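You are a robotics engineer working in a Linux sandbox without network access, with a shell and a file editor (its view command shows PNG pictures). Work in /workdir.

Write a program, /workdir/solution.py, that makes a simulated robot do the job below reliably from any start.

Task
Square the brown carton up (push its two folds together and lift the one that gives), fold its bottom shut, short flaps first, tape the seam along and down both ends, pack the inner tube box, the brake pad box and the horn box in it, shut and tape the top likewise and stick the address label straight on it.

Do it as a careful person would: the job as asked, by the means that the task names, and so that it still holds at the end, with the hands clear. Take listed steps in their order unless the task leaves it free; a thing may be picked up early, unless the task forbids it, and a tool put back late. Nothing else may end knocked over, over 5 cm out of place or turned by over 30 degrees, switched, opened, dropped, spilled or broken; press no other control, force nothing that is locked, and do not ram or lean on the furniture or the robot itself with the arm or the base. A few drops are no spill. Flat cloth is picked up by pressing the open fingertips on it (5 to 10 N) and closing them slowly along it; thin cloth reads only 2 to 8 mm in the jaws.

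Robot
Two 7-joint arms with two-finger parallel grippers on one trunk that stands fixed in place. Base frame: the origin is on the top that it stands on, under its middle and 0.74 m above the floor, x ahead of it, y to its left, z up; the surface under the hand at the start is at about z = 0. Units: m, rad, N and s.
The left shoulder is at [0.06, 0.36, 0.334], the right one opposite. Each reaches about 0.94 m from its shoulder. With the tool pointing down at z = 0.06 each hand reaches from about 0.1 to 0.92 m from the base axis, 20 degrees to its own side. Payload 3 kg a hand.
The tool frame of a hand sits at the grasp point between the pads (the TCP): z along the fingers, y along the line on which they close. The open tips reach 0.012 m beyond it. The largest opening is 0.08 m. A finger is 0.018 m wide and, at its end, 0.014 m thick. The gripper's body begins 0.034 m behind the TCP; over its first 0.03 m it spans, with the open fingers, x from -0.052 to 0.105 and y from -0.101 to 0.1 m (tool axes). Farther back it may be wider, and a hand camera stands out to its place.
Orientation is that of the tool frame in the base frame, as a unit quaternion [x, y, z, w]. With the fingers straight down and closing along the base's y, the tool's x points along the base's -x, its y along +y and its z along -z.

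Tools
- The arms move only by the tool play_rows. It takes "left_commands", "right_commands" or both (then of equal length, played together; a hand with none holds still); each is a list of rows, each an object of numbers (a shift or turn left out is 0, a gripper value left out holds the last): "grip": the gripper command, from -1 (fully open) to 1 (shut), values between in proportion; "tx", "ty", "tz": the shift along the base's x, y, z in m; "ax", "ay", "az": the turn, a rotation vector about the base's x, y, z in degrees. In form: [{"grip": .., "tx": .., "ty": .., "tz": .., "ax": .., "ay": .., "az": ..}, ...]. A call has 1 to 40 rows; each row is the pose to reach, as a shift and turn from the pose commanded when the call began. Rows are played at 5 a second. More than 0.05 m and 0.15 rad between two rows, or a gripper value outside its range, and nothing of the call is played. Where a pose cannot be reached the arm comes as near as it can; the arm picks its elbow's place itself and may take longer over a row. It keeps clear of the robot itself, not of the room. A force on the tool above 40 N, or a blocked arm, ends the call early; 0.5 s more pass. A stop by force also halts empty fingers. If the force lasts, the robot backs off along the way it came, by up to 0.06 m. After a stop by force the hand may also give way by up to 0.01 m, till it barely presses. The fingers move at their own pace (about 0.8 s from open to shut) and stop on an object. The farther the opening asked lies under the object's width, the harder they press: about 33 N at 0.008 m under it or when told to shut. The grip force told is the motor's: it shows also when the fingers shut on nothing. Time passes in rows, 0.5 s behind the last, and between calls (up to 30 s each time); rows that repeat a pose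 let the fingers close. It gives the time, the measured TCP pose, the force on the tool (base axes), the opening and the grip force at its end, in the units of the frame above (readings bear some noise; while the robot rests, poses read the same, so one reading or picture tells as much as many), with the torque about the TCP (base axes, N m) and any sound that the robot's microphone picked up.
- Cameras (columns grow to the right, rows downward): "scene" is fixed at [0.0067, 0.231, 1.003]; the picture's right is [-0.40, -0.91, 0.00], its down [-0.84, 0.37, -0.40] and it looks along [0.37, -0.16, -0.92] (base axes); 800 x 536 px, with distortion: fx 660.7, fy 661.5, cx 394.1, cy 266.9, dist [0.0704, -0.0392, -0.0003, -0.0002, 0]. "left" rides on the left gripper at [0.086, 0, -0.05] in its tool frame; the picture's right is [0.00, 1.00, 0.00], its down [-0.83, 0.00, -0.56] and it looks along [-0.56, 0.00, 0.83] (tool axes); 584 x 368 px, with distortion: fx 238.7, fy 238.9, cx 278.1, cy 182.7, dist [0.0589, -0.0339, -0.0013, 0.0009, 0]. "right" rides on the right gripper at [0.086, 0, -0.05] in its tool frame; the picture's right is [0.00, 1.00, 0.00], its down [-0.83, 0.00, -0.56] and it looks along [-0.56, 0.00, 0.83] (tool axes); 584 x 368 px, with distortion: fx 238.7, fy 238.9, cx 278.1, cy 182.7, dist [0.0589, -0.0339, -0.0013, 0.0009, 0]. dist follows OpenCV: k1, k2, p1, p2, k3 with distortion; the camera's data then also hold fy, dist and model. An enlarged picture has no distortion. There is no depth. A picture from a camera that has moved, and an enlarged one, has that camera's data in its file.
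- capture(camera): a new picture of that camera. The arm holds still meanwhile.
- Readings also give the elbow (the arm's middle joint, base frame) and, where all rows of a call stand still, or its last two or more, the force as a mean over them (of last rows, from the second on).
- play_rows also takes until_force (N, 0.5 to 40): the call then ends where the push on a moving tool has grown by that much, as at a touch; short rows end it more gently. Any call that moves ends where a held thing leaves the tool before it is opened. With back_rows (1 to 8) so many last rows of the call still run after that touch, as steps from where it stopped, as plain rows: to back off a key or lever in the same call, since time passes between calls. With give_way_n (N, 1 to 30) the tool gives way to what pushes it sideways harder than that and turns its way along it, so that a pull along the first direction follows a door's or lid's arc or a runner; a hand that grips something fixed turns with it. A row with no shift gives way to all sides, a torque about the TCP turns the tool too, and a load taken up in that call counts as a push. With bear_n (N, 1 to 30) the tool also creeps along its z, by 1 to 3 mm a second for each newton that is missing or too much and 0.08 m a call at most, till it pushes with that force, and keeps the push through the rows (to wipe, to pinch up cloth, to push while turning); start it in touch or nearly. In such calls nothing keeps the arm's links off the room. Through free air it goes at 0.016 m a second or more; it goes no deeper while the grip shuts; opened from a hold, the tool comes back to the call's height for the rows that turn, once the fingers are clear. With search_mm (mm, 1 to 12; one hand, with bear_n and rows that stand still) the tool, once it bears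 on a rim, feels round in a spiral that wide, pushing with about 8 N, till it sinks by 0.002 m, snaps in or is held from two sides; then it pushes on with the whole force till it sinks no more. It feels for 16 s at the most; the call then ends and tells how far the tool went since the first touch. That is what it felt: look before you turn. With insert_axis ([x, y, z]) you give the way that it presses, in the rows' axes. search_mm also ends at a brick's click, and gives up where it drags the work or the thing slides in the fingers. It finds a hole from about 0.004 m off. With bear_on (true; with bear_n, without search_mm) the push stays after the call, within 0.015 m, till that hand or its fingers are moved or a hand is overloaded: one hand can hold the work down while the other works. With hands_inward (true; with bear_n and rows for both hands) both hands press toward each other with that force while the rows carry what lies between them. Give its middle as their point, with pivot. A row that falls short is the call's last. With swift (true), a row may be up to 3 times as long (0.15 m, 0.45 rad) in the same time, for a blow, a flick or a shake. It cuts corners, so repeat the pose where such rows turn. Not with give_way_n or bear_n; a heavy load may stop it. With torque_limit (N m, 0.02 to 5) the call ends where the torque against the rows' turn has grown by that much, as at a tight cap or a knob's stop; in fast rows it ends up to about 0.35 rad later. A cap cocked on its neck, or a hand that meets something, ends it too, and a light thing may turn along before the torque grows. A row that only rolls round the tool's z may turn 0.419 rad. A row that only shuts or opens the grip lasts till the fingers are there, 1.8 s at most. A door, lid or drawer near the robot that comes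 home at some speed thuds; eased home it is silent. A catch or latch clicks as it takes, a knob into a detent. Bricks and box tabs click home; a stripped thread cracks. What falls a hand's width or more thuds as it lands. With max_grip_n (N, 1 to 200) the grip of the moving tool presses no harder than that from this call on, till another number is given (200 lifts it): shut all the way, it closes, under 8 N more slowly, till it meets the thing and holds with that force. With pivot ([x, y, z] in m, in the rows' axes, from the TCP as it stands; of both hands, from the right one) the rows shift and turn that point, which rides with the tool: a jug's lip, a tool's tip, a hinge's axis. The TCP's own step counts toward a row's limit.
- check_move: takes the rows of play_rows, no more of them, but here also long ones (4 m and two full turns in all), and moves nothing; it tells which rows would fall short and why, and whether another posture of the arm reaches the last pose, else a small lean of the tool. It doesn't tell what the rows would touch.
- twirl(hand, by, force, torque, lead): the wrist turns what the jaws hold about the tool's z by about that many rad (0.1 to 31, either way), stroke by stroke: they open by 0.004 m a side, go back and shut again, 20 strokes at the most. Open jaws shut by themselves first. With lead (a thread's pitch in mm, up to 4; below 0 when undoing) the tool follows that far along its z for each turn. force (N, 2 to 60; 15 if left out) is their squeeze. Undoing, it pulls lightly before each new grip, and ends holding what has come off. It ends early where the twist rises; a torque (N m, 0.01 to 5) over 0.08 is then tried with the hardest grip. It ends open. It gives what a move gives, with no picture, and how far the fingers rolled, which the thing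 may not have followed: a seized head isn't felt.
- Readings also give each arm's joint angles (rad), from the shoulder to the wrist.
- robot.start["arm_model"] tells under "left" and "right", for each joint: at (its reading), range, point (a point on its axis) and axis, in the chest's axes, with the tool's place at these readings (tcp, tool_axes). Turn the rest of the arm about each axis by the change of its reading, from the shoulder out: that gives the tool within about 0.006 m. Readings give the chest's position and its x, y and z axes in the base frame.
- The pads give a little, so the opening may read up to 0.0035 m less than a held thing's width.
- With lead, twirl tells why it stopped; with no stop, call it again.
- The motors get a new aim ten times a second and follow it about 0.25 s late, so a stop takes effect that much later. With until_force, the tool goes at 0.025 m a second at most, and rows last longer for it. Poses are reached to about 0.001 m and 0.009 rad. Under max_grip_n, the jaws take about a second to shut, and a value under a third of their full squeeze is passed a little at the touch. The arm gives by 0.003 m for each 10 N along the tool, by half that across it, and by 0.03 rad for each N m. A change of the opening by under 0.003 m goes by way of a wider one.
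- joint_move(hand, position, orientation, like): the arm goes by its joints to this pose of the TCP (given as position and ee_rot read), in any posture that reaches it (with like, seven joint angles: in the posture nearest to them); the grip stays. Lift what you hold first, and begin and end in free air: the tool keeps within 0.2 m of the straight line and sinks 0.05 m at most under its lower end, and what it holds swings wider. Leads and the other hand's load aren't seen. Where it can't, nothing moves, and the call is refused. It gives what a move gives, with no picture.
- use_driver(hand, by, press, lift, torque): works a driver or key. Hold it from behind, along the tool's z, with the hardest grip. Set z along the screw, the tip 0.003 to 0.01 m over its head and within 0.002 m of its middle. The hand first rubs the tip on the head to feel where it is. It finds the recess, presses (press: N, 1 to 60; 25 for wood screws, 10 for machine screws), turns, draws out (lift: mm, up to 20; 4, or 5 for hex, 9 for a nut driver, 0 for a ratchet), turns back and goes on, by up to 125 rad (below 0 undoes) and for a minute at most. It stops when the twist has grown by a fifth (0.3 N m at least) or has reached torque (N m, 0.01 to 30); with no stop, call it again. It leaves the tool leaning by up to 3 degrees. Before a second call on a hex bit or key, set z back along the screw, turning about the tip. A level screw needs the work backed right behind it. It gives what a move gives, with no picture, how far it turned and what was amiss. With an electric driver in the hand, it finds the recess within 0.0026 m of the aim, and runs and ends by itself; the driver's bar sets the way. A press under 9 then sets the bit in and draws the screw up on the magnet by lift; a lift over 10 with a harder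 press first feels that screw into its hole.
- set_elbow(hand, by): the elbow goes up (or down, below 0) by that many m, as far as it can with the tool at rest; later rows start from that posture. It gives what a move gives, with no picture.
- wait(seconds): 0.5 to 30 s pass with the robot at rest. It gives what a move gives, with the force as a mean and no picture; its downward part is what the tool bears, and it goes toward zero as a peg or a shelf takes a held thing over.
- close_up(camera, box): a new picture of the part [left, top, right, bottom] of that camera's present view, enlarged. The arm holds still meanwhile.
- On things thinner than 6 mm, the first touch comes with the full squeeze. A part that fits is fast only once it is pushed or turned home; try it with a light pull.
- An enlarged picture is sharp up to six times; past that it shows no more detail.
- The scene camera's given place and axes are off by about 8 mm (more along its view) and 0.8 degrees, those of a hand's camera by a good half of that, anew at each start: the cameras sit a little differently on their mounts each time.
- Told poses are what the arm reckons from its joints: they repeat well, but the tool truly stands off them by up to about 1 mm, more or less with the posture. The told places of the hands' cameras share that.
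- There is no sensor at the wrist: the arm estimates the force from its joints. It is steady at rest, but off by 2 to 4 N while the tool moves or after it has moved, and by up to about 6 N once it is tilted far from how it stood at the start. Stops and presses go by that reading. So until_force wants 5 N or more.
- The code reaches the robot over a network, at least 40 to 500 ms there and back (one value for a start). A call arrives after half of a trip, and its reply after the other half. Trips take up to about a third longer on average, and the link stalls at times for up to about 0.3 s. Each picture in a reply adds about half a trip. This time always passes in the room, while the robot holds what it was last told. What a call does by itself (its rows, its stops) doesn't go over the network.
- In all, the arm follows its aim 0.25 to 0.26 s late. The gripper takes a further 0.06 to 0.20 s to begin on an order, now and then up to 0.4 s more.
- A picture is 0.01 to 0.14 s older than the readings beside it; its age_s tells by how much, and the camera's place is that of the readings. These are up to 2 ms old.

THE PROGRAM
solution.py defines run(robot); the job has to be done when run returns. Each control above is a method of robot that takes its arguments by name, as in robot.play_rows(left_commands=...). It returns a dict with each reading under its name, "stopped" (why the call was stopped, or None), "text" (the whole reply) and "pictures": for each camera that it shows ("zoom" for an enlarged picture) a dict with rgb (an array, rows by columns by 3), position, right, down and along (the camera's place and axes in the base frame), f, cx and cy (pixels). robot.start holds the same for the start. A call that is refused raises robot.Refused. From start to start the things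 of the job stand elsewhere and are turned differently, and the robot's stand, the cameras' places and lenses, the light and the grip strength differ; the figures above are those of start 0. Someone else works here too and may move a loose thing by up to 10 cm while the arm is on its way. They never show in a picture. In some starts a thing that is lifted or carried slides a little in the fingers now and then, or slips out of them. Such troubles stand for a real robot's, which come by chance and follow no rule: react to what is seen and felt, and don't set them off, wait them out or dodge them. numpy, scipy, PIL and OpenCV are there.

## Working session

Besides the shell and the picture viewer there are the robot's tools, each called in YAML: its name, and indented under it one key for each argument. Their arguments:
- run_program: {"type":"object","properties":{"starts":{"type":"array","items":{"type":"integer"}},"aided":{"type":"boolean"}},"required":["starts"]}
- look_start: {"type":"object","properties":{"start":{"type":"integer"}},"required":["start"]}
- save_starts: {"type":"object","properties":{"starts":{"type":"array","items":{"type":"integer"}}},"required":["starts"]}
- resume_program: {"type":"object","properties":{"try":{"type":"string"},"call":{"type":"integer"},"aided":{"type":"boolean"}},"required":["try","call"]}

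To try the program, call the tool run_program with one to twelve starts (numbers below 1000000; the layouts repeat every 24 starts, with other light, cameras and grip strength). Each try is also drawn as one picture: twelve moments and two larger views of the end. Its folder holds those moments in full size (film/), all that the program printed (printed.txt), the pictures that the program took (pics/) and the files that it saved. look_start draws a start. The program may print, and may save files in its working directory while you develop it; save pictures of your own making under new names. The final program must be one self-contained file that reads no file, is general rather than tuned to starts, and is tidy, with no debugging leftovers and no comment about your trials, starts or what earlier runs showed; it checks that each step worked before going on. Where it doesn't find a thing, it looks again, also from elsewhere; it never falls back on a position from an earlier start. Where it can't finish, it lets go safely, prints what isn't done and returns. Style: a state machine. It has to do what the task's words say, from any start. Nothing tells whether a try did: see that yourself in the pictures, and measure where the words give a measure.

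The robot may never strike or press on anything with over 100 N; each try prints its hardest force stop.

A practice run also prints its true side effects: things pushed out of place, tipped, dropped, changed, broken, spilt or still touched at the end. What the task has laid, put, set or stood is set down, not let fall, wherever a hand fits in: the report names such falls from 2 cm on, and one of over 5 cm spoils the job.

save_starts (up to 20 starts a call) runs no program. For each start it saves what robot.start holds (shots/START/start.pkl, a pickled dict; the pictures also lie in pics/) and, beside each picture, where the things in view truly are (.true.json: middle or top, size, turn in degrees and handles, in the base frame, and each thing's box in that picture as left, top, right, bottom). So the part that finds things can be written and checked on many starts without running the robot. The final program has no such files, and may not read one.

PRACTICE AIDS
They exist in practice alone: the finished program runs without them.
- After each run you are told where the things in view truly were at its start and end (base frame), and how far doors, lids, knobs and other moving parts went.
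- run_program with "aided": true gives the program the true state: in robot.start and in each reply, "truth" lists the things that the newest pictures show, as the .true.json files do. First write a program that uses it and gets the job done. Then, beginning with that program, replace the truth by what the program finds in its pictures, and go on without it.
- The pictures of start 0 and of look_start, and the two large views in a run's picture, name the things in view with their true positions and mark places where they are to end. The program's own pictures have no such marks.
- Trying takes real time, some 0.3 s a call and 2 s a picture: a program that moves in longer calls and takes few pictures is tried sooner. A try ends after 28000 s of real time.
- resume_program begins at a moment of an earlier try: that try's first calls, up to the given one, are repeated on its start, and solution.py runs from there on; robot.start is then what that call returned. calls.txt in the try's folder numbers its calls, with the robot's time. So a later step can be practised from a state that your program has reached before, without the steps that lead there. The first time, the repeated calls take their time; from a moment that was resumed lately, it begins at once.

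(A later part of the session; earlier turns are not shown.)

```bash
cd /workdir; cat src/eye.py src/look.py
```

```text
def ramp(value, low, high):
    return np.clip((value - low) / (high - low), 0, 1)


class Camera:
    """What has been learnt of a hand's camera: how it sits off its told place, and the table's colour in it."""

    def __init__(self):
        self.mount = np.zeros(6)
        self.table = None


class View:
    """A picture, its camera's place, and how far off the robot's own parts block it."""

    def __init__(self, picture, camera, centres, radii):
        self.camera = camera
        self.p = np.array(picture["position"], float)
        self.R = np.column_stack([picture[k] for k in ("right", "down", "along")])
        self.focal = vec(picture["f"], picture.get("fy", picture["f"]))
        self.middle = vec(picture["cx"], picture["cy"])
        self.dist = picture.get("dist", np.zeros(5))
        red, green, blue = np.log(cv2.GaussianBlur(np.float32(picture["rgb"]), (0, 0), 0.6) + 4).transpose(2, 0, 1)
        self.tone = np.stack([red - green, blue - green, green], -1)
        self.maps = {}
        rows, columns = np.mgrid[0:green.shape[0]:4, 0:green.shape[1]:4]
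        self.rays = np.dstack([(np.dstack([columns, rows]) - self.middle) / self.focal, np.ones(rows.shape)])
        centres = (centres - self.p) @ self.R
        along = self.rays / np.linalg.norm(self.rays, axis=-1, keepdims=True) @ centres.T
        hit = (along > 0) & ((centres ** 2).sum(1) - along ** 2 < radii ** 2)
        self.clear = np.where(hit, centres[:, 2], 9.0).min(-1)

    def screen(self, block):
        """Take what lies behind this block to be hidden too."""
        origin, rays = (self.p - block.p) @ block.R, self.rays @ self.R.T @ block.R
        near, far = np.sort([(side * block.size / 2 - origin) / rays for side in (-1, 1)], 0)
        near, far = near.max(-1), far.min(-1)
        self.clear = np.minimum(self.clear, np.where((0 < near) & (near < far), near, 9.0))

    def project(self, points, change=0):
        """Pixels and depths of points in the base frame."""
        mount = self.camera.mount + change
        q = (points - self.p) @ self.R - mount[3:]
        q = q - np.cross(mount[:3], q)
        depth = q[..., 2]
        x, y = (np.clip(q[..., k] / np.maximum(depth, 0.01), -1.5, 1.5) for k in (0, 1))
        k1, k2, p1, p2, k3 = self.dist
        r2 = x * x + y * y
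        gain = 1 + k1 * r2 + k2 * r2 ** 2 + k3 * r2 ** 3
        bent = np.stack([x * gain + 2 * p1 * x * y + p2 * (r2 + 2 * x * x),
                         y * gain + p1 * (r2 + 2 * y * y) + 2 * p2 * x * y], -1)
        return bent * self.focal + self.middle, np.where(r2 < 2.2, depth, -1.0)

    def sees(self, pixels, depth):
        size = np.array(self.tone.shape[1::-1])
        inside = ((pixels > 3) & (pixels < size - 4)).all(-1) & (depth > 0.02)
        cell = np.clip(pixels / 4 + 0.5, 0, np.array(self.clear.shape[::-1]) - 1).astype(int)
        return inside & (depth < self.clear[cell[..., 1], cell[..., 0]])

    def colour(self, name):
        """How surely each pixel has this colour, judged against the table's."""
        if name not in self.maps:
            u, v, light = (self.tone - self.camera.table).transpose(2, 0, 1)
            warm, off = 0.63 * u - 0.78 * v, 0.78 * u + 0.63 * v
            self.maps[name] = np.float32({
                "warmth": lambda: warm,
                "brown": lambda: ramp(warm, 0.28, 0.42) * ramp(abs(off), 0.24, 0.14),
                "white": lambda: ramp(warm, 0.06, 0.16) * ramp(warm, 0.42, 0.32) * ramp(abs(off), 0.2, 0.1)
                * ramp(light, -0.2, 0.1),
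                "red": lambda: ramp(off, 0.15, 0.4),
                "dark": lambda: ramp(light, -1.6, -2.2),
                "green": lambda: ramp(off, -0.15, -0.35) * ramp(v, 0.0, -0.15) * ramp(u, 0.05, -0.1),
                "blue": lambda: ramp(warm, -0.12, -0.35) * ramp(v, 0.05, 0.2),
                "not table": lambda: np.maximum(ramp(np.hypot(u, v), 0.1, 0.26), ramp(light, 0.35, 0.55)),
            }[name]())
        return self.maps[name]

    def read(self, image, pixels):
        return np.stack([map_coordinates(layer, [pixels[..., 1], pixels[..., 0]], order=1, mode="nearest")
                         for layer in np.atleast_3d(image).transpose(2, 0, 1)], -1).reshape(
            pixels.shape[:-1] + image.shape[2:])


def learn_table(views):
    """Find the table's colour in one camera's views: the commonest among the bluer ones in front of the robot."""
    floor = np.stack(np.meshgrid(np.arange(0.15, 0.5, 0.01), np.arange(-0.3, 0.45, 0.01), 0), -1).reshape(-1, 3)
    tones = []
    for view in views:
        pixels, depth = view.project(floor)
        tones.append(view.read(view.tone, pixels[view.sees(pixels, depth)]))
    tones = np.concatenate(tones)
    table = np.median(tones[np.argsort(tones[:, 0] - tones[:, 1])[:len(tones) // 3]], 0)
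    for _ in range(5):
        table = np.median(tones[np.linalg.norm(tones[:, :2] - table[:2], axis=1) < 0.08], 0)
    views[0].camera.table = table


def share(views, colour, points):
    """For each point, the share of the views that show this colour there, and the number that see it."""
    total, count = 0.0, 0
    for view in views:
        pixels, depth = view.project(points)
        seen = view.sees(pixels, depth)
        total, count = total + seen * view.read(view.colour(colour), pixels), count + seen
    return total / np.maximum(count, 1), count


def cuboid(low, high):
    return np.array(list(itertools.product(*zip(low, high))), float)


class Thing:
    """A thing on the table, as convex parts in its own axes; colour tells it from others, edge from what is behind it."""

    slack = vec(0.05, 0.05, 0.5)
    beside = ()
    solids = {}
    match = 0.0

    def __init__(self, parts, colour, edge=None, p=(0, 0, 0), R=np.eye(3)):
        self.parts, self.colour, self.edge = parts, colour, edge or colour
        self.p, self.R = np.array(p, float), np.array(R, float)

    @property
    def yaw(self):
        return math.atan2(self.R[1, 0], self.R[0, 0])

    def at(self, *local):
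        return self.p + self.R @ vec(*local)

    def placed(self, p, R):
        new = copy.copy(self)
        new.p, new.R = np.array(p, float), np.array(R, float)
        return new

    def varied(self, change):
        return self.placed(self.p + vec(*change[:2], 0), turn(Z, change[2]) @ self.R)

    def borne_out(self, views):
        """How far the views bear the thing out in what its outline does not tell."""
        return 1.0

    def mishaps(self):
        """What else the thing may be like after a step that went wrong."""
        return []

    def corners(self):
        return self.p + np.concatenate(self.parts) @ self.R.T

    def points(self):
        """Points along the edges and diagonals of its parts."""
        a, b = np.array([pair for part in self.parts for pair in itertools.combinations(part, 2)]).swapaxes(0, 1)
        return self.p + np.concatenate([a + t * (b - a) for t in np.linspace(0, 1, 6)]) @ self.R.T

    def block(self):
        local = np.concatenate(self.parts)
        return Block(self.at(*(local.min(0) + local.max(0)) / 2), self.R, np.ptp(local, axis=0))

    def blocks(self, name):
        """The blocks that stand for it in planning."""
        return {key: Block(self.at(*b.p), self.R @ b.R, b.size) for key, b in self.solids.items()} or {name: self.block()}


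def search(views, thing, reach, turns, avoid=(), cell=0.006):
    """The thing, shifted by up to reach (x, y) and turned by one of turns to where its colour fills it best."""
    inner = np.array([0.45 * (a + b) + 0.1 * part.mean(0) for part in thing.parts
                      for a, b in itertools.combinations_with_replacement(part, 2)])
    inner = np.unique(np.round(inner / 0.008), axis=0) * 0.008
    signs = [1] * len(inner) + [-1] * len(thing.beside)
    inner = np.array([*inner, *thing.beside]) @ thing.R.T
    steps = np.round(np.array(reach) / cell).astype(int)
    rim = int(np.linalg.norm(inner[:, :2], axis=1).max() / cell) + 2
    xs, ys = (thing.p[k] + cell * np.arange(-steps[k] - rim, steps[k] + rim + 1) for k in (0, 1))
    heights, level = np.unique(np.round((thing.p[2] + inner[:, 2]) / 0.015) * 0.015, return_inverse=True)
    grid = np.stack(np.meshgrid(heights, xs, ys, indexing="ij"), -1)[..., [1, 2, 0]]
    filled, count = share(views, thing.colour, grid)
    if thing.edge != thing.colour:
        filled = 0.6 * filled + 0.4 * share(views, thing.edge, grid)[0]
    filled = (filled * count + 0.3) / (count + 1)
    for block in avoid:
        filled[block.distance(grid) < 0] = 0
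    best = (-math.inf, None)
    for angle in turns:
        cells = np.round(inner @ turn(Z, rad(angle)).T / cell).astype(int) + rim
        score = sum(sign * filled[k, i:i + 2 * steps[0] + 1, j:j + 2 * steps[1] + 1]
                    for sign, k, (i, j, _) in zip(signs, level, cells))
        if score.max() > best[0]:
            shift = cell * (np.unravel_index(score.argmax(), score.shape) - steps)
            best = (score.max(), np.pad([*shift, rad(angle)], (0, len(thing.slack) - 3)))
    return thing.varied(best[1])


def cover(views, thing):
    """How many cells of the views the thing covers that have its colour, less those that do not."""
    total = 0.0
    for view in views:
        pixels, depth = view.project(thing.corners())
        mask = np.zeros(view.clear.shape, np.uint8)
        for part in np.split(pixels, np.cumsum([len(part) for part in thing.parts])[:-1]):
            cv2.fillConvexPoly(mask, cv2.convexHull(np.int32(4 * part)), 1, shift=4)
        total += ((2 * view.colour(thing.colour)[::4, ::4] - 1) * mask)[view.clear > depth.mean()].sum()
    return total


def outline(view, thing):
    """Points on the thing's outline in a view: the two corners that each lies between, how far along, its normal."""
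    pixels, depth = view.project(thing.corners())
    hulls, first = [], 0
    for part in thing.parts:
        own = slice(first, first + len(part))
        if depth[own].min() > 0.02:
            a = first + cv2.convexHull(np.float32(pixels[own]), returnPoints=False)[:, 0]
            side = pixels[np.roll(a, -1)] - pixels[a]
            length = np.linalg.norm(side, axis=1) + 1e-9
            hulls.append((a, np.roll(a, -1), side[:, ::-1] * (1, -1) / length[:, None], length))
        first += len(part)
    if not hulls:
        return np.zeros(0, int), np.zeros(0, int), np.zeros((0, 1)), np.zeros((0, 2))
    a, b, normal, length = map(np.concatenate, zip(*hulls))
    count = np.round(length / 5).astype(int)
    t = np.concatenate([(np.arange(n) + 0.5) / max(n, 1) for n in count])[:, None]
    a, b, normal = (np.repeat(v, count, 0) for v in (a, b, normal))
    outside = pixels[a] + t * (pixels[b] - pixels[a]) + 0.3 * normal
    keep = np.all([(outside @ n.T - (pixels[c] * n).sum(1)).max(1) > 0 for c, _, n, _ in hulls], 0)
    return a[keep], b[keep], t[keep], normal[keep]


def edges(view, colour, pixels, normal, span):
    """How far out along each normal the colour ends, and how clearly."""
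    s = np.arange(-span - 3, span + 3.1, 0.5)
    profile = view.read(view.colour(colour), pixels[:, None] + s[:, None] * normal[:, None])
    summed = np.cumsum(profile, 1)
    inner, outer = (summed[:, 6:-6] - summed[:, :-12]) / 6, (summed[:, 12:] - summed[:, 6:-6]) / 6
    k = ((inner - outer) * (1 - 0.3 * (s[6:-6] / span) ** 2)).argmax(1)
    row = np.arange(len(k))
    drop = np.maximum(-np.diff(profile, axis=1), 0)[row[:, None], k[:, None] + np.arange(3, 10)]
    return s[k + 3] + 0.25 + 0.5 * (drop @ np.arange(7)) / (drop.sum(1) + 1e-6), (inner - outer)[row, k]


def fit(views, things, cameras=(), spans=(12, 8, 5, 3, 2, 2)):
    """Fit the things' outlines to the views, and with them the mounts of these cameras.

    Each thing comes back with its match: the share of its visible outline that lies on an edge.
    """
    slack = np.concatenate([np.append(t.slack, 0.7) for t in things] + [[0.008] * 3 + [0.005] * 3] * len(cameras))
    starts = np.cumsum([0] + [len(t.slack) + 1 for t in things] + [6] * len(cameras))
    state = np.zeros(len(slack))
    state[starts[len(things)]:] = np.ravel([c.mount for c in cameras])
    for span in spans:
        H, g = np.diag(slack ** -2.0), -state / slack ** 2
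        found = []
        for thing, i, j in zip(things, starts, starts[1:]):
            now = thing.varied(state[i:j - 1])
            corners = np.array([now.corners()] + [thing.varied(state[i:j - 1] + d).corners()
                                                  for d in np.diag(1e-3 * thing.slack)])
            hits = shown = 0
            for view in views:
                a, b, t, normal = outline(view, now)
                points = corners[:, a] + t * (corners[:, b] - corners[:, a])
                pixels, depth = view.project(points)
                seen = view.sees(pixels[0] + 3 * normal, depth[0]) & view.sees(pixels[0], depth[0])
                if not seen.any():
                    continue
                points, pixels, normal = points[0, seen], pixels[:, seen], normal[seen]
                offset, clear = edges(view, thing.edge, pixels[0], normal, span)
                offset -= state[j - 1]
                J = np.zeros((len(offset), len(state)))
                J[:, i:j - 1] = ((pixels[1:] - pixels[0]) * normal).sum(-1).T / (1e-3 * thing.slack)
                J[:, j - 1] = 1
                if view.camera in cameras:
                    k = starts[len(things) + cameras.index(view.camera)]
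                    J[:, k:k + 6] = np.array([((view.project(points, d)[0] - pixels[0]) * normal).sum(-1)
                                              for d in 1e-5 * np.eye(6)]).T / 1e-5
                weight = ramp(clear, 0.25, 0.6) / (1 + (offset / (0.35 * span)) ** 2) / (0.5 * span) ** 2
                H, g = H + (J.T * weight) @ J, g + (J.T * weight) @ offset
                hits, shown = hits + np.sum((clear > 0.35) & (abs(offset) < 1.5)), shown + len(offset)
            found.append(hits / (shown + 10))
        state = state + np.linalg.solve(H, g)
        for camera, k in zip(cameras, starts[len(things):]):
            camera.mount = state[k:k + 6]
    out = [thing.varied(state[i:j - 1]) for thing, i, j in zip(things, starts, starts[1:])]
    for thing, match in zip(out, found):
        thing.match = match
    return out


# The views of the whole table: the hand, the point looked at, the side that the camera stands on and its tilt.
SURVEY = [("right", (0.33, -0.38), 180, -5), ("right", (0.28, -0.2), 0, 27), ("right", (0.32, -0.05), -90, 25),
          ("right", (0.34, -0.05), 180, 15), ("left", (0.33, 0.45), 180, -5), ("left", (0.28, 0.3), 0, 27),
          ("left", (0.32, 0.1), 90, 25), ("left", (0.34, 0.05), 180, 15)]
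SECOND_SURVEY = [("right", (0.35, -0.5), 90, 20), ("right", (0.25, -0.15), -45, 30), ("right", (0.25, 0.15), -30, 25),
                 ("left", (0.3, 0.58), -90, 15), ("left", (0.15, 0.35), 30, 35), ("left", (0.42, 0.3), 90, 20)]
# How each thing is searched for at first: its model, the region's middle and reach, and the turns that it may have.
SEARCH = {"carton": (Carton(0 * Z, LYING, FLAT), ((0.3, 0), (0.2, 0.35)), range(-45, 46, 5)),
          "gun": (Gun(), ((0.47, -0.35), (0.25, 0.35)), range(-90, 91, 5)),
          "leaflet": (LEAFLET.placed(0 * Z, LYING), ((0.61, 0), (0.09, 0.3)), range(-20, 21, 4)),
          "label": (LABEL.placed(LABEL.p, LYING), ((0.42, 0.33), (0.18, 0.3)), range(-50, 51, 5)),
          **{name: (model, ((0.27, 0.25), (0.3, 0.5)), range(0, 180, 10)) for name, model in BOXES.items()}}
WHOLE_TABLE = (0.33, 0), (0.38, 0.8)
FOUND = 0.4


def apart(one, two):
    return np.linalg.norm(one.p - two.p) + 0.08 * np.linalg.norm(rotvec(one.R @ two.R.T))


def judge(views, guess):
    found = fit(views, [guess])[0]
    found.match *= found.borne_out(views)
    return found


def settle_flaps(views, carton):
    """The carton with each upper flap at the angle that the views bear out, however far from the expected one."""
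    for step in np.eye(8)[4:]:
        options = [carton.varied(step * (angle - step[4:] @ carton.flaps[carton.end])) for angle in range(-90, 91, 15)]
        best = max(options, key=lambda option: cover(views, option))
        if cover(views, best) > cover(views, carton) + 12:
            carton = max(fit(views, [best])[0], carton, key=lambda c: c.match - 0.02 * (c is carton))
    return carton.folded(short=90, long=90) if carton.pair("long").min() > 75 else carton


class Looker(Mover):
    """Arms that find the things with their hand cameras and keep track of them."""

    def __init__(self, robot):
        super().__init__(robot)
        self.cameras = {h: Camera() for h in HANDS}
        self.things, self.doubted, self.views = {}, {}, []
        self.ends = [0.0, 0.0]

    @property
    def carton(self):
        return self.things["carton"]

    def note(self, name, thing):
        self.things[name] = thing
        self.blocks.update(thing.blocks(name))

    def forget(self, name):
        """The thing no longer stands in the way."""
        for key in self.things[name].blocks(name):
            self.blocks.pop(key, None)

    def picture(self, hand):
        self.wait(0.5)
        hiding = [POLE]
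        for h in HANDS:
            centres, radii, link = balls(h, self.joints(h), self.load[h])
            hiding.append(np.column_stack([centres, 1.1 * radii])[(link < 5) | (link == 7) | (h != hand)])
            pose, half = self.pose(h), self.width(h) / 2
            hiding.append([(*(pose.p + pose.R @ vec(0, side * (half + y), z)), radius) for side in (1, -1)
                           for y, z, radius in ((0.007, 0.002, 0.02), (0.016, -0.016, 0.02), (0.024, -0.032, 0.023))])
        hiding = np.concatenate(hiding)
        return View(self.robot.capture(camera=hand)["pictures"][hand], self.cameras[hand], hiding[:, :3], hiding[:, 3])

    def handle_width(self, hand):
        """How wide the held gun's handle looks right under the camera; it grows as the gun's head sinks."""
        view, pose = self.picture(hand), self.pose(hand)
        grid = np.stack(np.meshgrid(np.arange(-0.081, -0.053, 0.002), np.arange(-0.05, 0.05, 1e-4), 0.013), -1)
        pixels = view.project(pose.p + grid[:, :, 0] @ GRIP.R @ pose.R.T)[0]
        red, dark = (view.read(view.colour(name), pixels) > 0.5 for name in ("red", "dark"))
        handle = red | dark & dark[500]
        return 1e-4 * np.median(handle[500:].cumprod(0).sum(0) + handle[499::-1].cumprod(0).sum(0))

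    def view(self, hand, target, side, tilt, distance, high=8):
        """A picture of target, as a list; it is empty if the hand can get to no place near that side."""
        options = [{hand: [view_pose(target, heading(side + d), k * tilt, far * distance, high)]}
                   for k, far in ((1, 1), (0.5, 1.2)) for d in (0, 20, -20, 45, -45, 75, -75)]
        room, plan, tracks = self.choose(options, tries=len(options))
        if room < 0.01:
            return []
        self.enter(plan, tracks)
        return [self.picture(hand)]

    def tour(self, stops):
        return [view for hand, xy, side, tilt in stops if hand not in self.busy
                for view in self.view(hand, vec(*xy, 0), side, tilt, 0.45, 0)]

    def seek(self, views, name, thing, reach, turns):
        """The thing's best place in the views, within reach of where it is given."""
        rival = {"brake pad box": "gun", "gun": "brake pad box", "label": "leaflet"}.get(name)
        avoid = self.things[rival].blocks(rival).values() if rival in self.things else ()
        return search(views, thing, reach, turns, avoid)

    def seek_in(self, region, views, name, model):
        middle, reach = region
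        return self.seek(views, name, model.placed((*middle, model.p[2]), model.R), reach, SEARCH[name][2])

    def survey_table(self):
        """Find all the things, and learn the cameras' colours and mounts from the same pictures."""
        views, self.things = [], {}
        for stops in (SURVEY, SECOND_SURVEY):
            views += self.tour(stops)
            for camera in self.cameras.values():
                learn_table([view for view in views if view.camera is camera])
            for name, (model, region, _) in SEARCH.items():
                self.things[name] = self.seek_in(region, views, name, model)
            found = fit(views, list(self.things.values()), list(self.cameras.values()), (12, 8, 8, 5, 5, 3, 2, 2))
            missing = [name for name, thing in zip(SEARCH, found) if thing.match < (0.2 if name == "leaflet" else FOUND)]
            if not missing:
                self.blocks = {}
                for name, thing in zip(SEARCH, found):
                    self.note(name, thing)
                return self.measure_table(views)
        raise Trouble("not found: " + ", ".join(missing))

    def views_of(self, name, hands):
        thing = self.things[name]
        target, distance = (thing.p + 0.03 * Z, 0.38) if name == "carton" else (thing.block().p, 0.3)
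        stops = [(h, side * np.sign(SHOULDER[h][1])) for side in (60, -20, -100, 150) for h in hands]
        stops += [(h, side) for side in (0, 90, -90) for h in HANDS if h not in hands and h not in self.busy]
        views = (view for hand, side in stops for view in self.screened(name, self.view(hand, target, side, 28, distance))
                 if name == "carton" or view.sees(*view.project(target)))
        return list(itertools.islice(views, 2))

    def screened(self, name, views):
        """The views as they serve for this thing: a standing carton may hide it."""
        if name != "carton" and self.carton.standing:
            for view in views:
                view.screen(self.carton.folded(short=90, long=90).block())
        return views

    def find(self, name, hands=HANDS, others=()):
        """Look at a thing where it should be, or may be like one of the others; failing that, all over the table."""
        guesses, views = (self.things[name], *others), self.views_of(name, hands)
        turns = range(0, 180, 10) if name in BOXES else range(-40, 41, 5)
        fits = [judge(views, guess) for guess in guesses]
        if views and max(found.match for found in fits) < 0.85:
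            fits += [judge(views, self.seek(views, name, guess, (0.11, 0.11), turns)) for guess in guesses]
        best = max(fits, key=lambda found: found.match - 0.04 * (found is not fits[0]))
        region = SEARCH[name][1] if name == "label" else WHOLE_TABLE
        for stops in (SURVEY, SECOND_SURVEY):
            if best.match < FOUND:
                views += self.screened(name, self.tour(stops))
                fits = [judge(views, self.seek_in(region, views, name, guess)) for guess in guesses]
                best = max(fits, key=lambda found: found.match)
        if best.match < FOUND:
            raise Trouble("the %s is not to be seen" % name)
        if name == "carton" and best.standing:
            best = settle_flaps(views, best)
        self.note(name, best)
        self.views = views
        return best

    def taped(self, hand):
        """Whether tape, which is warmer in colour than card, covers this hand's half of the seam and the end below it."""
        carton, end = self.carton, -np.sign(SHOULDER[hand][1])
        seam = [carton.top(end * along) for along in np.linspace(0, 0.11, 8)]
        wall = [carton.top(end * HALF[0], 0, -down) for down in np.linspace(0.012, 0.032, 5)]
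        for tilt in (45, 30):
            views = self.view(hand, carton.top(0.06 * end), -90 * end, tilt, 0.32)
            warmth = [share(views, "warmth", np.array(seam + wall) + across * carton.across)[0]
                      for across in (-0.055, 0.055, -0.004, 0.004)]
            covered = np.minimum(*warmth[2:]) > np.mean(warmth[:2], 0) + 0.08
            if views and min(covered[:8].mean(), covered[8:].mean()) > 0.7:
                return True
        return False

    def in_carton(self, name):
        """Whether the last views show this box's colour inside the carton."""
        carton = self.carton
        inside = np.array([carton.top(along, across, -0.055) for along in np.arange(-0.1, 0.101, 0.005)
                           for across in np.arange(-0.07, 0.071, 0.005)])
        return max(share([view], BOXES[name].colour, inside)[0].sum() for view in self.views) > 10

    def find_stuck(self, guess):
        """The label on the carton's top."""
        views = self.views_of("carton", HANDS)
        label = fit(views, [search(views, guess, (0.05, 0.05), range(-30, 31, 3))])[0]
        if label.match < FOUND:
            raise Trouble("the label is not on the carton")
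        return label

    def confirm(self, name, hands):
        """Make sure, from where these hands are now, that nobody has moved the thing.

        A doubt is dropped if the thing, looked for anew because of it, was found in the same place.
        """
        thing, views = self.things[name], [self.picture(hand) for hand in hands]
        now = fit(views, [thing], spans=(24, 12, 8, 5, 3))[0]
        inner = np.array([thing.at(*part.mean(0) + 0.6 * (corner - part.mean(0))) for part in thing.parts for corner in part])
        filled, count = share(views, thing.edge, inner)
        moved = apart(now, thing) > 0.008 if now.match > FOUND else (filled * count).sum() < 0.6 * count.sum()
        if moved and (name not in self.doubted or apart(thing, self.doubted[name]) > 0.006):
            self.doubted[name] = thing
            raise Trouble("the %s seems to have moved" % name)

    def measure_table(self, views):
        """Find the table's two ends: where, beyond the outermost things, its colour ends."""
        ys = np.concatenate([thing.corners()[:, 1] for thing in self.things.values()])
        for k, (first, step) in enumerate(((ys.min(), -0.01), (ys.max(), 0.01))):
            outward = first + step * np.arange(40)
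            taken, count = share(views, "not table", np.stack(np.meshgrid(np.arange(0.15, 0.5, 0.01), outward, 0), -1)[:, :, 0])
            bare = ((taken < 0.3) & (count > 0)).mean(1)
            self.ends[k] = outward[np.cumsum(bare - 0.45).argmax()]

    def on_table(self, points):
        return self.ends[0] + 0.035 < points[:, 1].min() and points[:, 1].max() < self.ends[1] - 0.025
```

```bash
cd /workdir; cat src/job.py | sed -n 1,380p
```

```text
SPOT = vec(0.274, 0, 0)
WORK_ZONE = np.stack(np.meshgrid(np.arange(0.15, 0.43, 0.02), np.arange(-0.225, 0.22, 0.02), 0.02), -1).reshape(-1, 3)
NOTHING = np.zeros((0, 3))
ROBOT_FEET = np.concatenate([disc(0.02, y, 0.1, 0.03) for y in (-0.36, 0, 0.36)])
# The angles that the flaps are bent to, and those at which they come to rest.
SPREAD = {"long": (106, -53), "short": (120, -62)}
OVERFOLD = ((132, 68), (122, 59))
# The seconds for which a fold is held, so that its crease sets.
CREASING = 5
# The roller's press, which alone keeps the carton from following the tape while the left hand changes its hold.
ROLLER_PRESS = 16
# The push at which open fingers stop on their way down round a thing.
TOUCH = 15
# The legs of a drag; it meets the thing slowly.
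DRAGGING = (2, 0.025), (3, 0.003), (5, 0.008), (6, 0.025)
# The state to go back to when one has failed, if not the same.
RETRY = {"square": "make_room", "tape": "check_tape", "check_tape": "fold_long"}
MOST_STEPS, MOST_FAILURES = 90, 5


def room_to(blocks, points):
    return min(block.distance(points).min() for block in blocks)


def hand_points(plan):
    finger = np.concatenate([FINGER_SKIN, FINGER_SKIN @ MIRROR, HAND_SKIN])
    return np.concatenate([pose.p + finger @ pose.R.T for path in plan.values() for pose in path])


class Handler(Looker):
    """The ways of handling things that several steps share."""

    def __init__(self, robot):
        super().__init__(robot)
        self.held, self.holding = {}, {}
        self.gun_home = self.handle_seen = None

    def begin(self, name, options, need=0.0, **limits):
        """Go to the start of the best plan for work on a thing, and make sure that the thing is still there."""
        plan = self.approach(options, need, **limits)
        self.confirm(name, list(plan))
        return plan

    def begin_on_carton(self, options, whole=False, **limits):
        instead = {"carton": self.carton.body() if whole else None}
        return self.begin("carton", options, -0.005, touching=("carton",), instead=instead, **limits)

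    def follow(self, plan, *legs):
        """Play a plan in legs: the waypoint that each ends before, the length of its steps, the seconds to stay."""
        first = 1
        for last, step, *stay in legs:
            paths = {h: path[first:last] for h, path in plan.items() if path[first:last]}
            self.go(**paths, step=step, spin=min(0.13, 7 * step), hold=1)
            if stay:
                self.wait(*stay)
            first = last

    def expect(self, carton, *others):
        """Look whether the carton is now as expected, or like one of the others."""
        self.note("carton", carton)
        return self.find("carton", others=others)

    def centre(self, spot=SPOT, within=0.012):
        """Shift the carton to the spot, square to the robot, if it is not there."""
        carton, goal = self.carton, self.carton.aligned(spot)
        if (np.abs([*(carton.p - goal.p)[:2], carton.yaw - goal.yaw]) > within * vec(1, 2, 6)).any():
            awkward = self.choose(shift_plans(carton, goal), ("carton",), {"carton": None}, 0.006)[0] < 0.005
            plan = self.begin_on_carton(shift_plans(carton, goal, awkward), tries=64, enough=0.015 if awkward else 0.025)
            self.follow(plan, (2, 0.02), (3, 0.006), (-1, 0.008), (None, 0.03))
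            self.expect(goal, carton)

    def crowds(self, name):
        return room_to(self.things[name].blocks(name).values(), WORK_ZONE) < 0.004

    def grasp(self, hand, name, load, widths):
        self.grip(hand, SHUT)
        if not widths[0] < self.width(hand) < widths[1]:
            self.grip(hand, OPEN)
            raise Trouble("the fingers missed the " + name)
        thing, pose = self.things[name], self.aim[hand]
        self.held[hand], self.load[hand] = name, load
        self.holding[hand] = Pose((pose.p - thing.p) @ thing.R, thing.R.T @ pose.R)
        self.forget(name)

    def holds(self, hand):
        if self.width(hand) < 0.008:
            raise Trouble("the %s has slipped out" % self.held[hand])

    def release(self, hand, grip):
        self.holds(hand)
        self.grip(hand, grip)
        self.load[hand] = []
        del self.held[hand]

    def pick_box(self, name, grasps, hands=HANDS):
        """Pick a box up; gives the hand."""
        thing = self.things[name]
        (hand, path), = self.begin(name, pick_plans(thing, grasps, hands), touching=(name,), tries=250, enough=0.015).items()
        self.go(**{hand: path[1:]}, step=0.015, hold=1, until_force=TOUCH)
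        self.grasp(hand, name, BOX_LOAD, (0.024, 0.076))
        self.go(**{hand: [pose.moved(0) for pose in path[1::-1]]}, step=0.02)
        self.holds(hand)
        return hand

    def packable(self, name, thing, margin):
        """Whether a box that stands like this can be picked up when its turn comes, with the open carton at the spot."""
        instead = dict.fromkeys(list(PACKING)[:list(PACKING).index(name) + 1])
        if self.carton.end == 0:
            flaps = {kind: rest for kind, (_, rest) in SPREAD.items()}
            instead["carton"] = Carton(SPOT + 0.015 * Y, UPRIGHT).folded(**flaps).block()
        plans = pick_plans(thing, [(0, PACKING[name][3], 0)])
        return self.choose(plans, instead=instead, enough=margin + 0.001)[0] > margin

    def free_places(self, name, keep_clear, spacing):
        """Places on the bare table for a box, the nearest first."""
        box = self.things[name]
        grid = np.stack(np.meshgrid(np.arange(0.12, 0.67, 0.025), np.arange(-0.7, 0.72, 0.025), box.p[2]), -1).reshape(-1, 3)
        for hand in HANDS:
            grid = grid[np.linalg.norm((grid - SHOULDER[hand])[:, :2], axis=1) > 0.25]
        for block in self.gun_home.blocks("gun").values():
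            grid = grid[np.min([block.distance(grid + d * Y) for d in (0, 0.06, 0.12, 0.18)], 0) > 0.09]
        others = [block for key, block in self.blocks.items() if key not in ("leaflet", "carton")]
        for p in sorted(grid[self.blocks["leaflet"].distance(grid) > 0.13], key=lambda p: np.linalg.norm(p - box.p)):
            for yaw in (0, 90, 45, 135):
                place = box.placed(p, turn(Z, rad(yaw)))
                points = place.points()
                if place.block().distance(keep_clear).min() > 0.02 and room_to(others, points) > spacing and self.on_table(points):
                    yield place

    def set_box_down(self, hand, keep_clear):
        """Set the held box on a free place from which it can be packed; failing that, within the other hand's reach."""
        name, hold = self.held[hand], self.holding[hand]
        for clear, spacing, suits in ((keep_clear, 0.045, lambda place: self.packable(name, place, 0.018)),
                                      (keep_clear, 0.025, lambda place: self.packable(name, place, 0.012)),
                                      (keep_clear, 0.025, lambda place: self.packable(name, place, 0.007)),
                                      (self.carton.points(), 0.045, lambda place: self.ease(place, (other(hand),), 12) > 0.014)):
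            for place in self.free_places(name, clear, spacing):
                poses = [hold.on(place.p + 0.001 * Z, turn(Z, end) @ place.R) for end in (0, math.pi)]
                room, plan, tracks = self.choose([{hand: lifted(hand, pose)[::-1] + [pose]} for pose in poses], enough=0.016)
                if room > 0.015 and suits(place):
                    self.enter(plan, tracks)
                    self.move(**{hand: plan[hand][1:]}, step=0.012, hold=1)
                    self.release(hand, OPEN)
                    self.note(name, place)
                    return self.go(**{hand: plan[hand][1::-1]}, step=0.02)
        raise Trouble("there is no free place for the " + name)

    def ease(self, box, hands, tries=60):
        """The room that these hands have to pick a box up."""
        own = {name: None for name in BOXES if self.things[name] is box}
        return self.choose(pick_plans(box, any_grasps(box), hands), instead=own, enough=0.015, tries=tries)[0]

    def draw_out(self, name):
        """Slide a box by its top to where a grasp fits, away from the nearer arm's base."""
        box = self.things[name]
        out = min((box.p - shoulder for shoulder in SHOULDER.values()), key=np.linalg.norm)
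        self.forget(name)
        goals = [box.placed(box.p + far * heading(way), box.R) for far in (0.04, 0.07, 0.1) for way in range(0, 360, 30)
                 if heading(way) @ out > -0.02]
        goals = [goal for goal in goals if self.on_table(goal.points())
                 and room_to(self.blocks.values(), np.linspace(box.points(), goal.points(), 4)) > 0.008]
        goal = max([box] + goals, key=lambda goal: self.ease(goal, HANDS, 40))
        self.note(name, box)
        if goal is not box:
            spots = [vec(along * box.size[0], 0, box.p[2] - 0.002) for along in (0, 0.28, -0.28)]
            plans = drag_plans(box, goal, spots, SHUT, (0, 20, -20, 40, -30))
            self.follow(self.begin(name, plans, touching=(name,), tries=len(plans), enough=0.015), *DRAGGING)
            self.note(name, goal)
        return self.find(name, ("left",))

    def move_box(self, names, keep_clear):
        """Move the one of these boxes that is the easiest to get at."""
        name = max(names, key=lambda name: self.ease(self.things[name], HANDS))
        box = self.find(name, ("left",))
        if self.ease(box, HANDS, 250) < 0.011:
            box = self.draw_out(name)
        hands = HANDS[:1] if self.ease(box, HANDS[:1], 24) > 0.014 else HANDS
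        self.set_box_down(self.pick_box(name, any_grasps(box), hands), keep_clear)

    def gun_in_reach(self, gun, margin, idle=HOLDING):
        """Whether the right hand can pick the gun up from there while the left one holds the carton."""
        instead = {**gun.blocks("gun"), "carton": None}
        return self.choose([{"right": gun_path(gun)}], gun.solids, instead, margin + 0.001, idle=idle)[0] > margin

    def fetch_gun(self, hand):
        gun = self.things["gun"]
        path = self.begin("gun", [{hand: gun_path(gun)}], -0.005, touching=gun.solids)[hand]
        self.go(**{hand: path[1]}, step=0.02, hold=1, until_force=TOUCH)
        self.grasp(hand, "gun", gun_load(), (0.012, 0.028))
        self.handle_seen = self.handle_width(hand)
        self.go(**{hand: path[2]}, step=0.01)
        self.go(**{hand: path[3:]}, step=0.02)
        return self.gun_grip(hand)

    def gun_grip(self, hand):
        """The hand's pose on the held gun, whose head may sink between the pads; the load follows it."""
        self.holds(hand)
        grown = 1 - self.handle_seen / max(self.handle_width(hand), 0.001)
        if grown < -0.3:
            raise Trouble("the gun has turned in the fingers")
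        sunk = np.interp(grown, (-0.3, 0, 0.38, 0.56, 0.76), (-16, 0, 20.5, 26.3, 33))
        grip = Pose(GRIP.p, turn(Y, -rad(sunk)) @ GRIP.R)
        self.load[hand] = gun_load(grip)
        return grip

    def bare(self, places, keep_clear, margin):
        """Those of these places for the gun that are on the table and clear of the other things and of some points."""
        taken = np.concatenate([thing.points() for name, thing in self.things.items() if name != "gun"] + [keep_clear])
        return (place for place in places
                if room_to(place.blocks("gun").values(), taken) > margin and self.on_table(place.points()))

    def gun_places(self, keep_clear):
        """Free places for the gun, those nearest to its first place first."""
        shifts = itertools.product(np.arange(-0.024, 0.13, 0.012), np.arange(0.024, -0.25, -0.012))
        places = (self.gun_home.varied((*shift, 0)) for shift in sorted(shifts, key=np.linalg.norm))
        return self.bare(places, keep_clear, 0.012)

    def astray(self, gun):
        """How far the gun is from its own place; a turn counts too."""
        home = self.gun_home
        return max(np.linalg.norm(gun.middle - home.middle), 0.1 * np.linalg.norm(rotvec(gun.R @ home.R.T)))

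    def home_places(self):
        return list(itertools.takewhile(lambda place: self.astray(place) < 0.035, self.gun_places(NOTHING)))

    def lay_gun(self, hand, keep_clear=None):
        """Lay the gun down in its own place; failing that, or with points to keep clear, where it is easy to pick up."""
        idle = PARKED if keep_clear is None or hand == "left" else HOLDING
        easy = (place for place in self.gun_places(NOTHING if keep_clear is None else keep_clear)
                if self.gun_in_reach(place, 0.014, idle))
        for group in (self.home_places() if keep_clear is None else [], easy, easy, easy):
            if self.gun_down(hand, list(itertools.islice(group, 25))):
                return
        self.shed_gun(hand, ("right",))
        if hand == "right":
            raise Trouble("there is no good place for the gun")

    def gun_down(self, hand, places, grip=GRIP, **contact):
        """Let go of the gun at the best of these places; gives whether the hand could reach one."""
        plans = gun_down_plans(hand, places, grip)
        room, plan, tracks = self.choose(plans, enough=0.012, tries=25)
        if room > 0.004:
            self.enter(plan, tracks)
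            self.follow(plan, (3, 0.015))
            self.move(**{hand: plan[hand][3]}, step=0.006, hold=1, **contact)
            self.release(hand, OPEN)
            self.note("gun", places[plans.index(plan)])
            self.go(**{hand: plan[hand][4]})
        return room > 0.004

    def shed_gun(self, hand, takers=HANDS):
        """Set the gun down, as near as there is room, so that it settles toward its plate where a taker can get at it."""
        gun = self.things["gun"]
        spots = [vec(x, y, 0) for x in (0.25, 0.32, 0.39, 0.46) for y in np.arange(-0.65, 0.66, 0.05)]
        for spot in sorted(spots, key=lambda spot: np.linalg.norm(spot - gun.middle)):
            places = self.bare([Gun(spot, rad(yaw)) for yaw in range(0, 360, 30)], ROBOT_FEET, 0.04)
            places = [place for place in places
                      if all(self.gun_taker(Gun(spot, place.yaw + off), 0.008, takers) for off in (-0.3, 0.3))]
            if self.gun_down(hand, [way for place in places for way in tipped(gun, place)], self.holding[hand],
                             until_force=TOUCH):
                return
        raise Trouble("there is no free place for the gun")

    def handle_room(self, gun):
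        return self.choose(fallen_gun_plans(gun), Gun.solids, gun.blocks("gun"), 0.012, 24)[0]

    def slide_gun(self):
        """Slide the gun by the top of its roll to the nearest place where a hand has room at its handle."""
        gun = self.things["gun"]
        others = [block for key, block in self.blocks.items() if key not in Gun.solids]
        need = min(room_to(others, gun.outskirts()) - 0.004, 0.01)
        goals = [gun.placed(gun.p + far * heading(way), gun.R)
                 for far in (0.06, 0.12, 0.18, 0.25, 0.32) for way in range(0, 360, 15)]
        goals = [goal for goal in self.bare(goals, ROBOT_FEET, 0.005) if goal.outskirts()[:, 0].min() > 0.1
                 and room_to(others, np.linspace(gun.outskirts(), goal.outskirts(), 9)) > need]
        for goal in sorted(goals, key=lambda goal: -min(self.handle_room(goal), 0.008))[:6]:
            plans = drag_plans(*(Pose(stage.crown, np.eye(3)) for stage in (gun, goal)), [0 * Z], gap(0.016), (0, 20, -20, 40))
            room, plan, tracks = self.choose(plans, Gun.solids, {"gun head": None}, 0.012, len(plans))
            if room > 0.004:
                self.enter(plan, tracks)
                (hand, path), = plan.items()
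                self.move(**{hand: [raised(path[2], 0.02), raised(path[2], -0.025)]}, step=0.005, until_force=7)
                deeper = self.pose(hand).p[2] - 0.003 - path[2].p[2]
                self.note("gun", goal)
                return self.go(**{hand: [raised(pose, deeper) for pose in path[2:]]}, step=0.008)
        raise Trouble("no hand gets at the gun")

    def retrieve(self, name):
        """Find a thing that has slipped out, however it has landed; the gun is made ready to be picked up as ever."""
        for _ in range(6):
            thing = self.find(name, others=self.things[name].mishaps())
            if name != "gun" or not thing.rolled and self.gun_taker(thing, 0.004):
                return
            if self.handle_room(thing) < 0.002:
                self.slide_gun()
                continue
            (hand, path), = self.approach(fallen_gun_plans(thing), touching=Gun.solids, tries=24, enough=0.012).items()
            self.go(**{hand: path[1]}, step=0.02, hold=1, until_force=TOUCH)
            self.grasp(hand, name, [], (0.012, 0.052))
            self.load[hand] = gun_load(self.holding[hand])
            self.go(**{hand: path[2:]}, step=0.012)
            self.shed_gun(hand)
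        raise Trouble("the gun does not come to lie on its plate")

    def gun_taker(self, gun, margin, hands=HANDS):
        """One of these hands that can pick the gun up from there, rather the right one, or None."""
        return next((hand for hand in hands[::-1]
                     if self.choose([{hand: gun_path(gun)}], gun.solids, gun.blocks("gun"), margin + 0.001)[0] > margin), None)

    def park_gun(self, keep_clear):
        """Where the right hand cannot get at the gun, the left one first brings it within reach."""
        if not self.gun_taker(self.find("gun", ("right",)), -0.004):
            self.retrieve("gun")
        hand = self.gun_taker(self.things["gun"], 0.004) or self.gun_taker(self.things["gun"], -0.004)
        self.fetch_gun(hand)
        self.lay_gun(hand, keep_clear if hand == "right" else NOTHING)

    def tidy_gun(self):
        """Park the gun if it is in the way or not at hand; gives whether it was."""
        misplaced = self.crowds("gun") or not self.gun_in_reach(self.things["gun"], 0.004)
        if misplaced:
            self.park_gun(WORK_ZONE)
        return misplaced

    def make_way(self, plans_for, xs, enough=0.01):
        """Shift the carton to one of these distances from the robot if the plans that come next lack room where it is."""
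        def room(carton):
            return self.choose(plans_for(carton), ("carton",), {"carton": None}, enough, 20)[0]

        if room(self.carton) < enough:
            best = max((self.carton.aligned(x * X) for x in xs), key=room)
            if room(best) > room(self.carton) + 0.002:
                self.centre(best.p, 0.004)

    def hold_carton(self):
        """The left hand holds the carton down behind the gun."""
        u, plans = self.carton.along, []
        for tilt, camera in itertools.product((0, 15), (u, -u)):
            press = touch(self.carton.top(-0.06), Z, lean(-u, tilt, camera), OPEN)
            plans.append({"left": [raised(press, height) for height in (0.07, 0.01, -0.004)]})
        plan = self.approach(plans, -0.005, instead={"carton": self.carton.body()})
        self.follow(plan, (2, 0.02))
        self.move(left=plan["left"][2], step=0.003, hold=1)

    def flaps_shut(self, hands, *others):
        """Whether both long flaps are seen to be shut, and not sprung back."""
        shut = self.carton.folded(short=90, long=90)
        self.note("carton", shut)
        sprung = [shut.folded(long=pair) for pair in ((48, 90), (90, 48), (48, 48))]
        return self.find("carton", hands, [*sprung, *others]).pair("long").min() > 75

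    def lift(self, hand, height=0.09):
        self.busy.discard(hand)
        return self.move(**{hand: self.aim[hand].moved(height * Z)}, step=0.02)


class Job(Handler):
    """The state machine: each state does one step, checks it and gives the name of the next."""

    def __init__(self, robot):
        super().__init__(robot)
        self.to_pack = list(PACKING)
        self.lost = set()
        self.stuck = None

    def survey(self):
        self.blocks = {"leaflet": solid((0.53, -0.4, 0), (0.75, 0.3, 0.27)), "things": solid((0, -0.6, 0), (0.65, 0.8, 0.1))}
        self.go(**{h: self.aim[h].moved(max(0.01, 0.38 - self.aim[h].p[2]) * Z, OPEN) for h in HANDS})
        self.survey_table()
        self.gun_home = self.things["gun"]
        return "make_room"

    def squaring_places(self):
        """Places for the flat carton, the cheapest first, each with a plan, the points to be clear and what is on them."""
        carton, movable = self.carton, {"gun": 0.5, **dict.fromkeys(BOXES, 0.12)}
        places = [carton.resting((x, y, 0), LYING) for x in (0.33, 0.315, 0.345, 0.3)
                  for y in np.arange(-0.18, 0.17, 0.015)]
        places += [carton] * bool(0.3 < carton.p[0] < 0.37 and abs(carton.yaw + math.pi / 2) < 0.12)
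```

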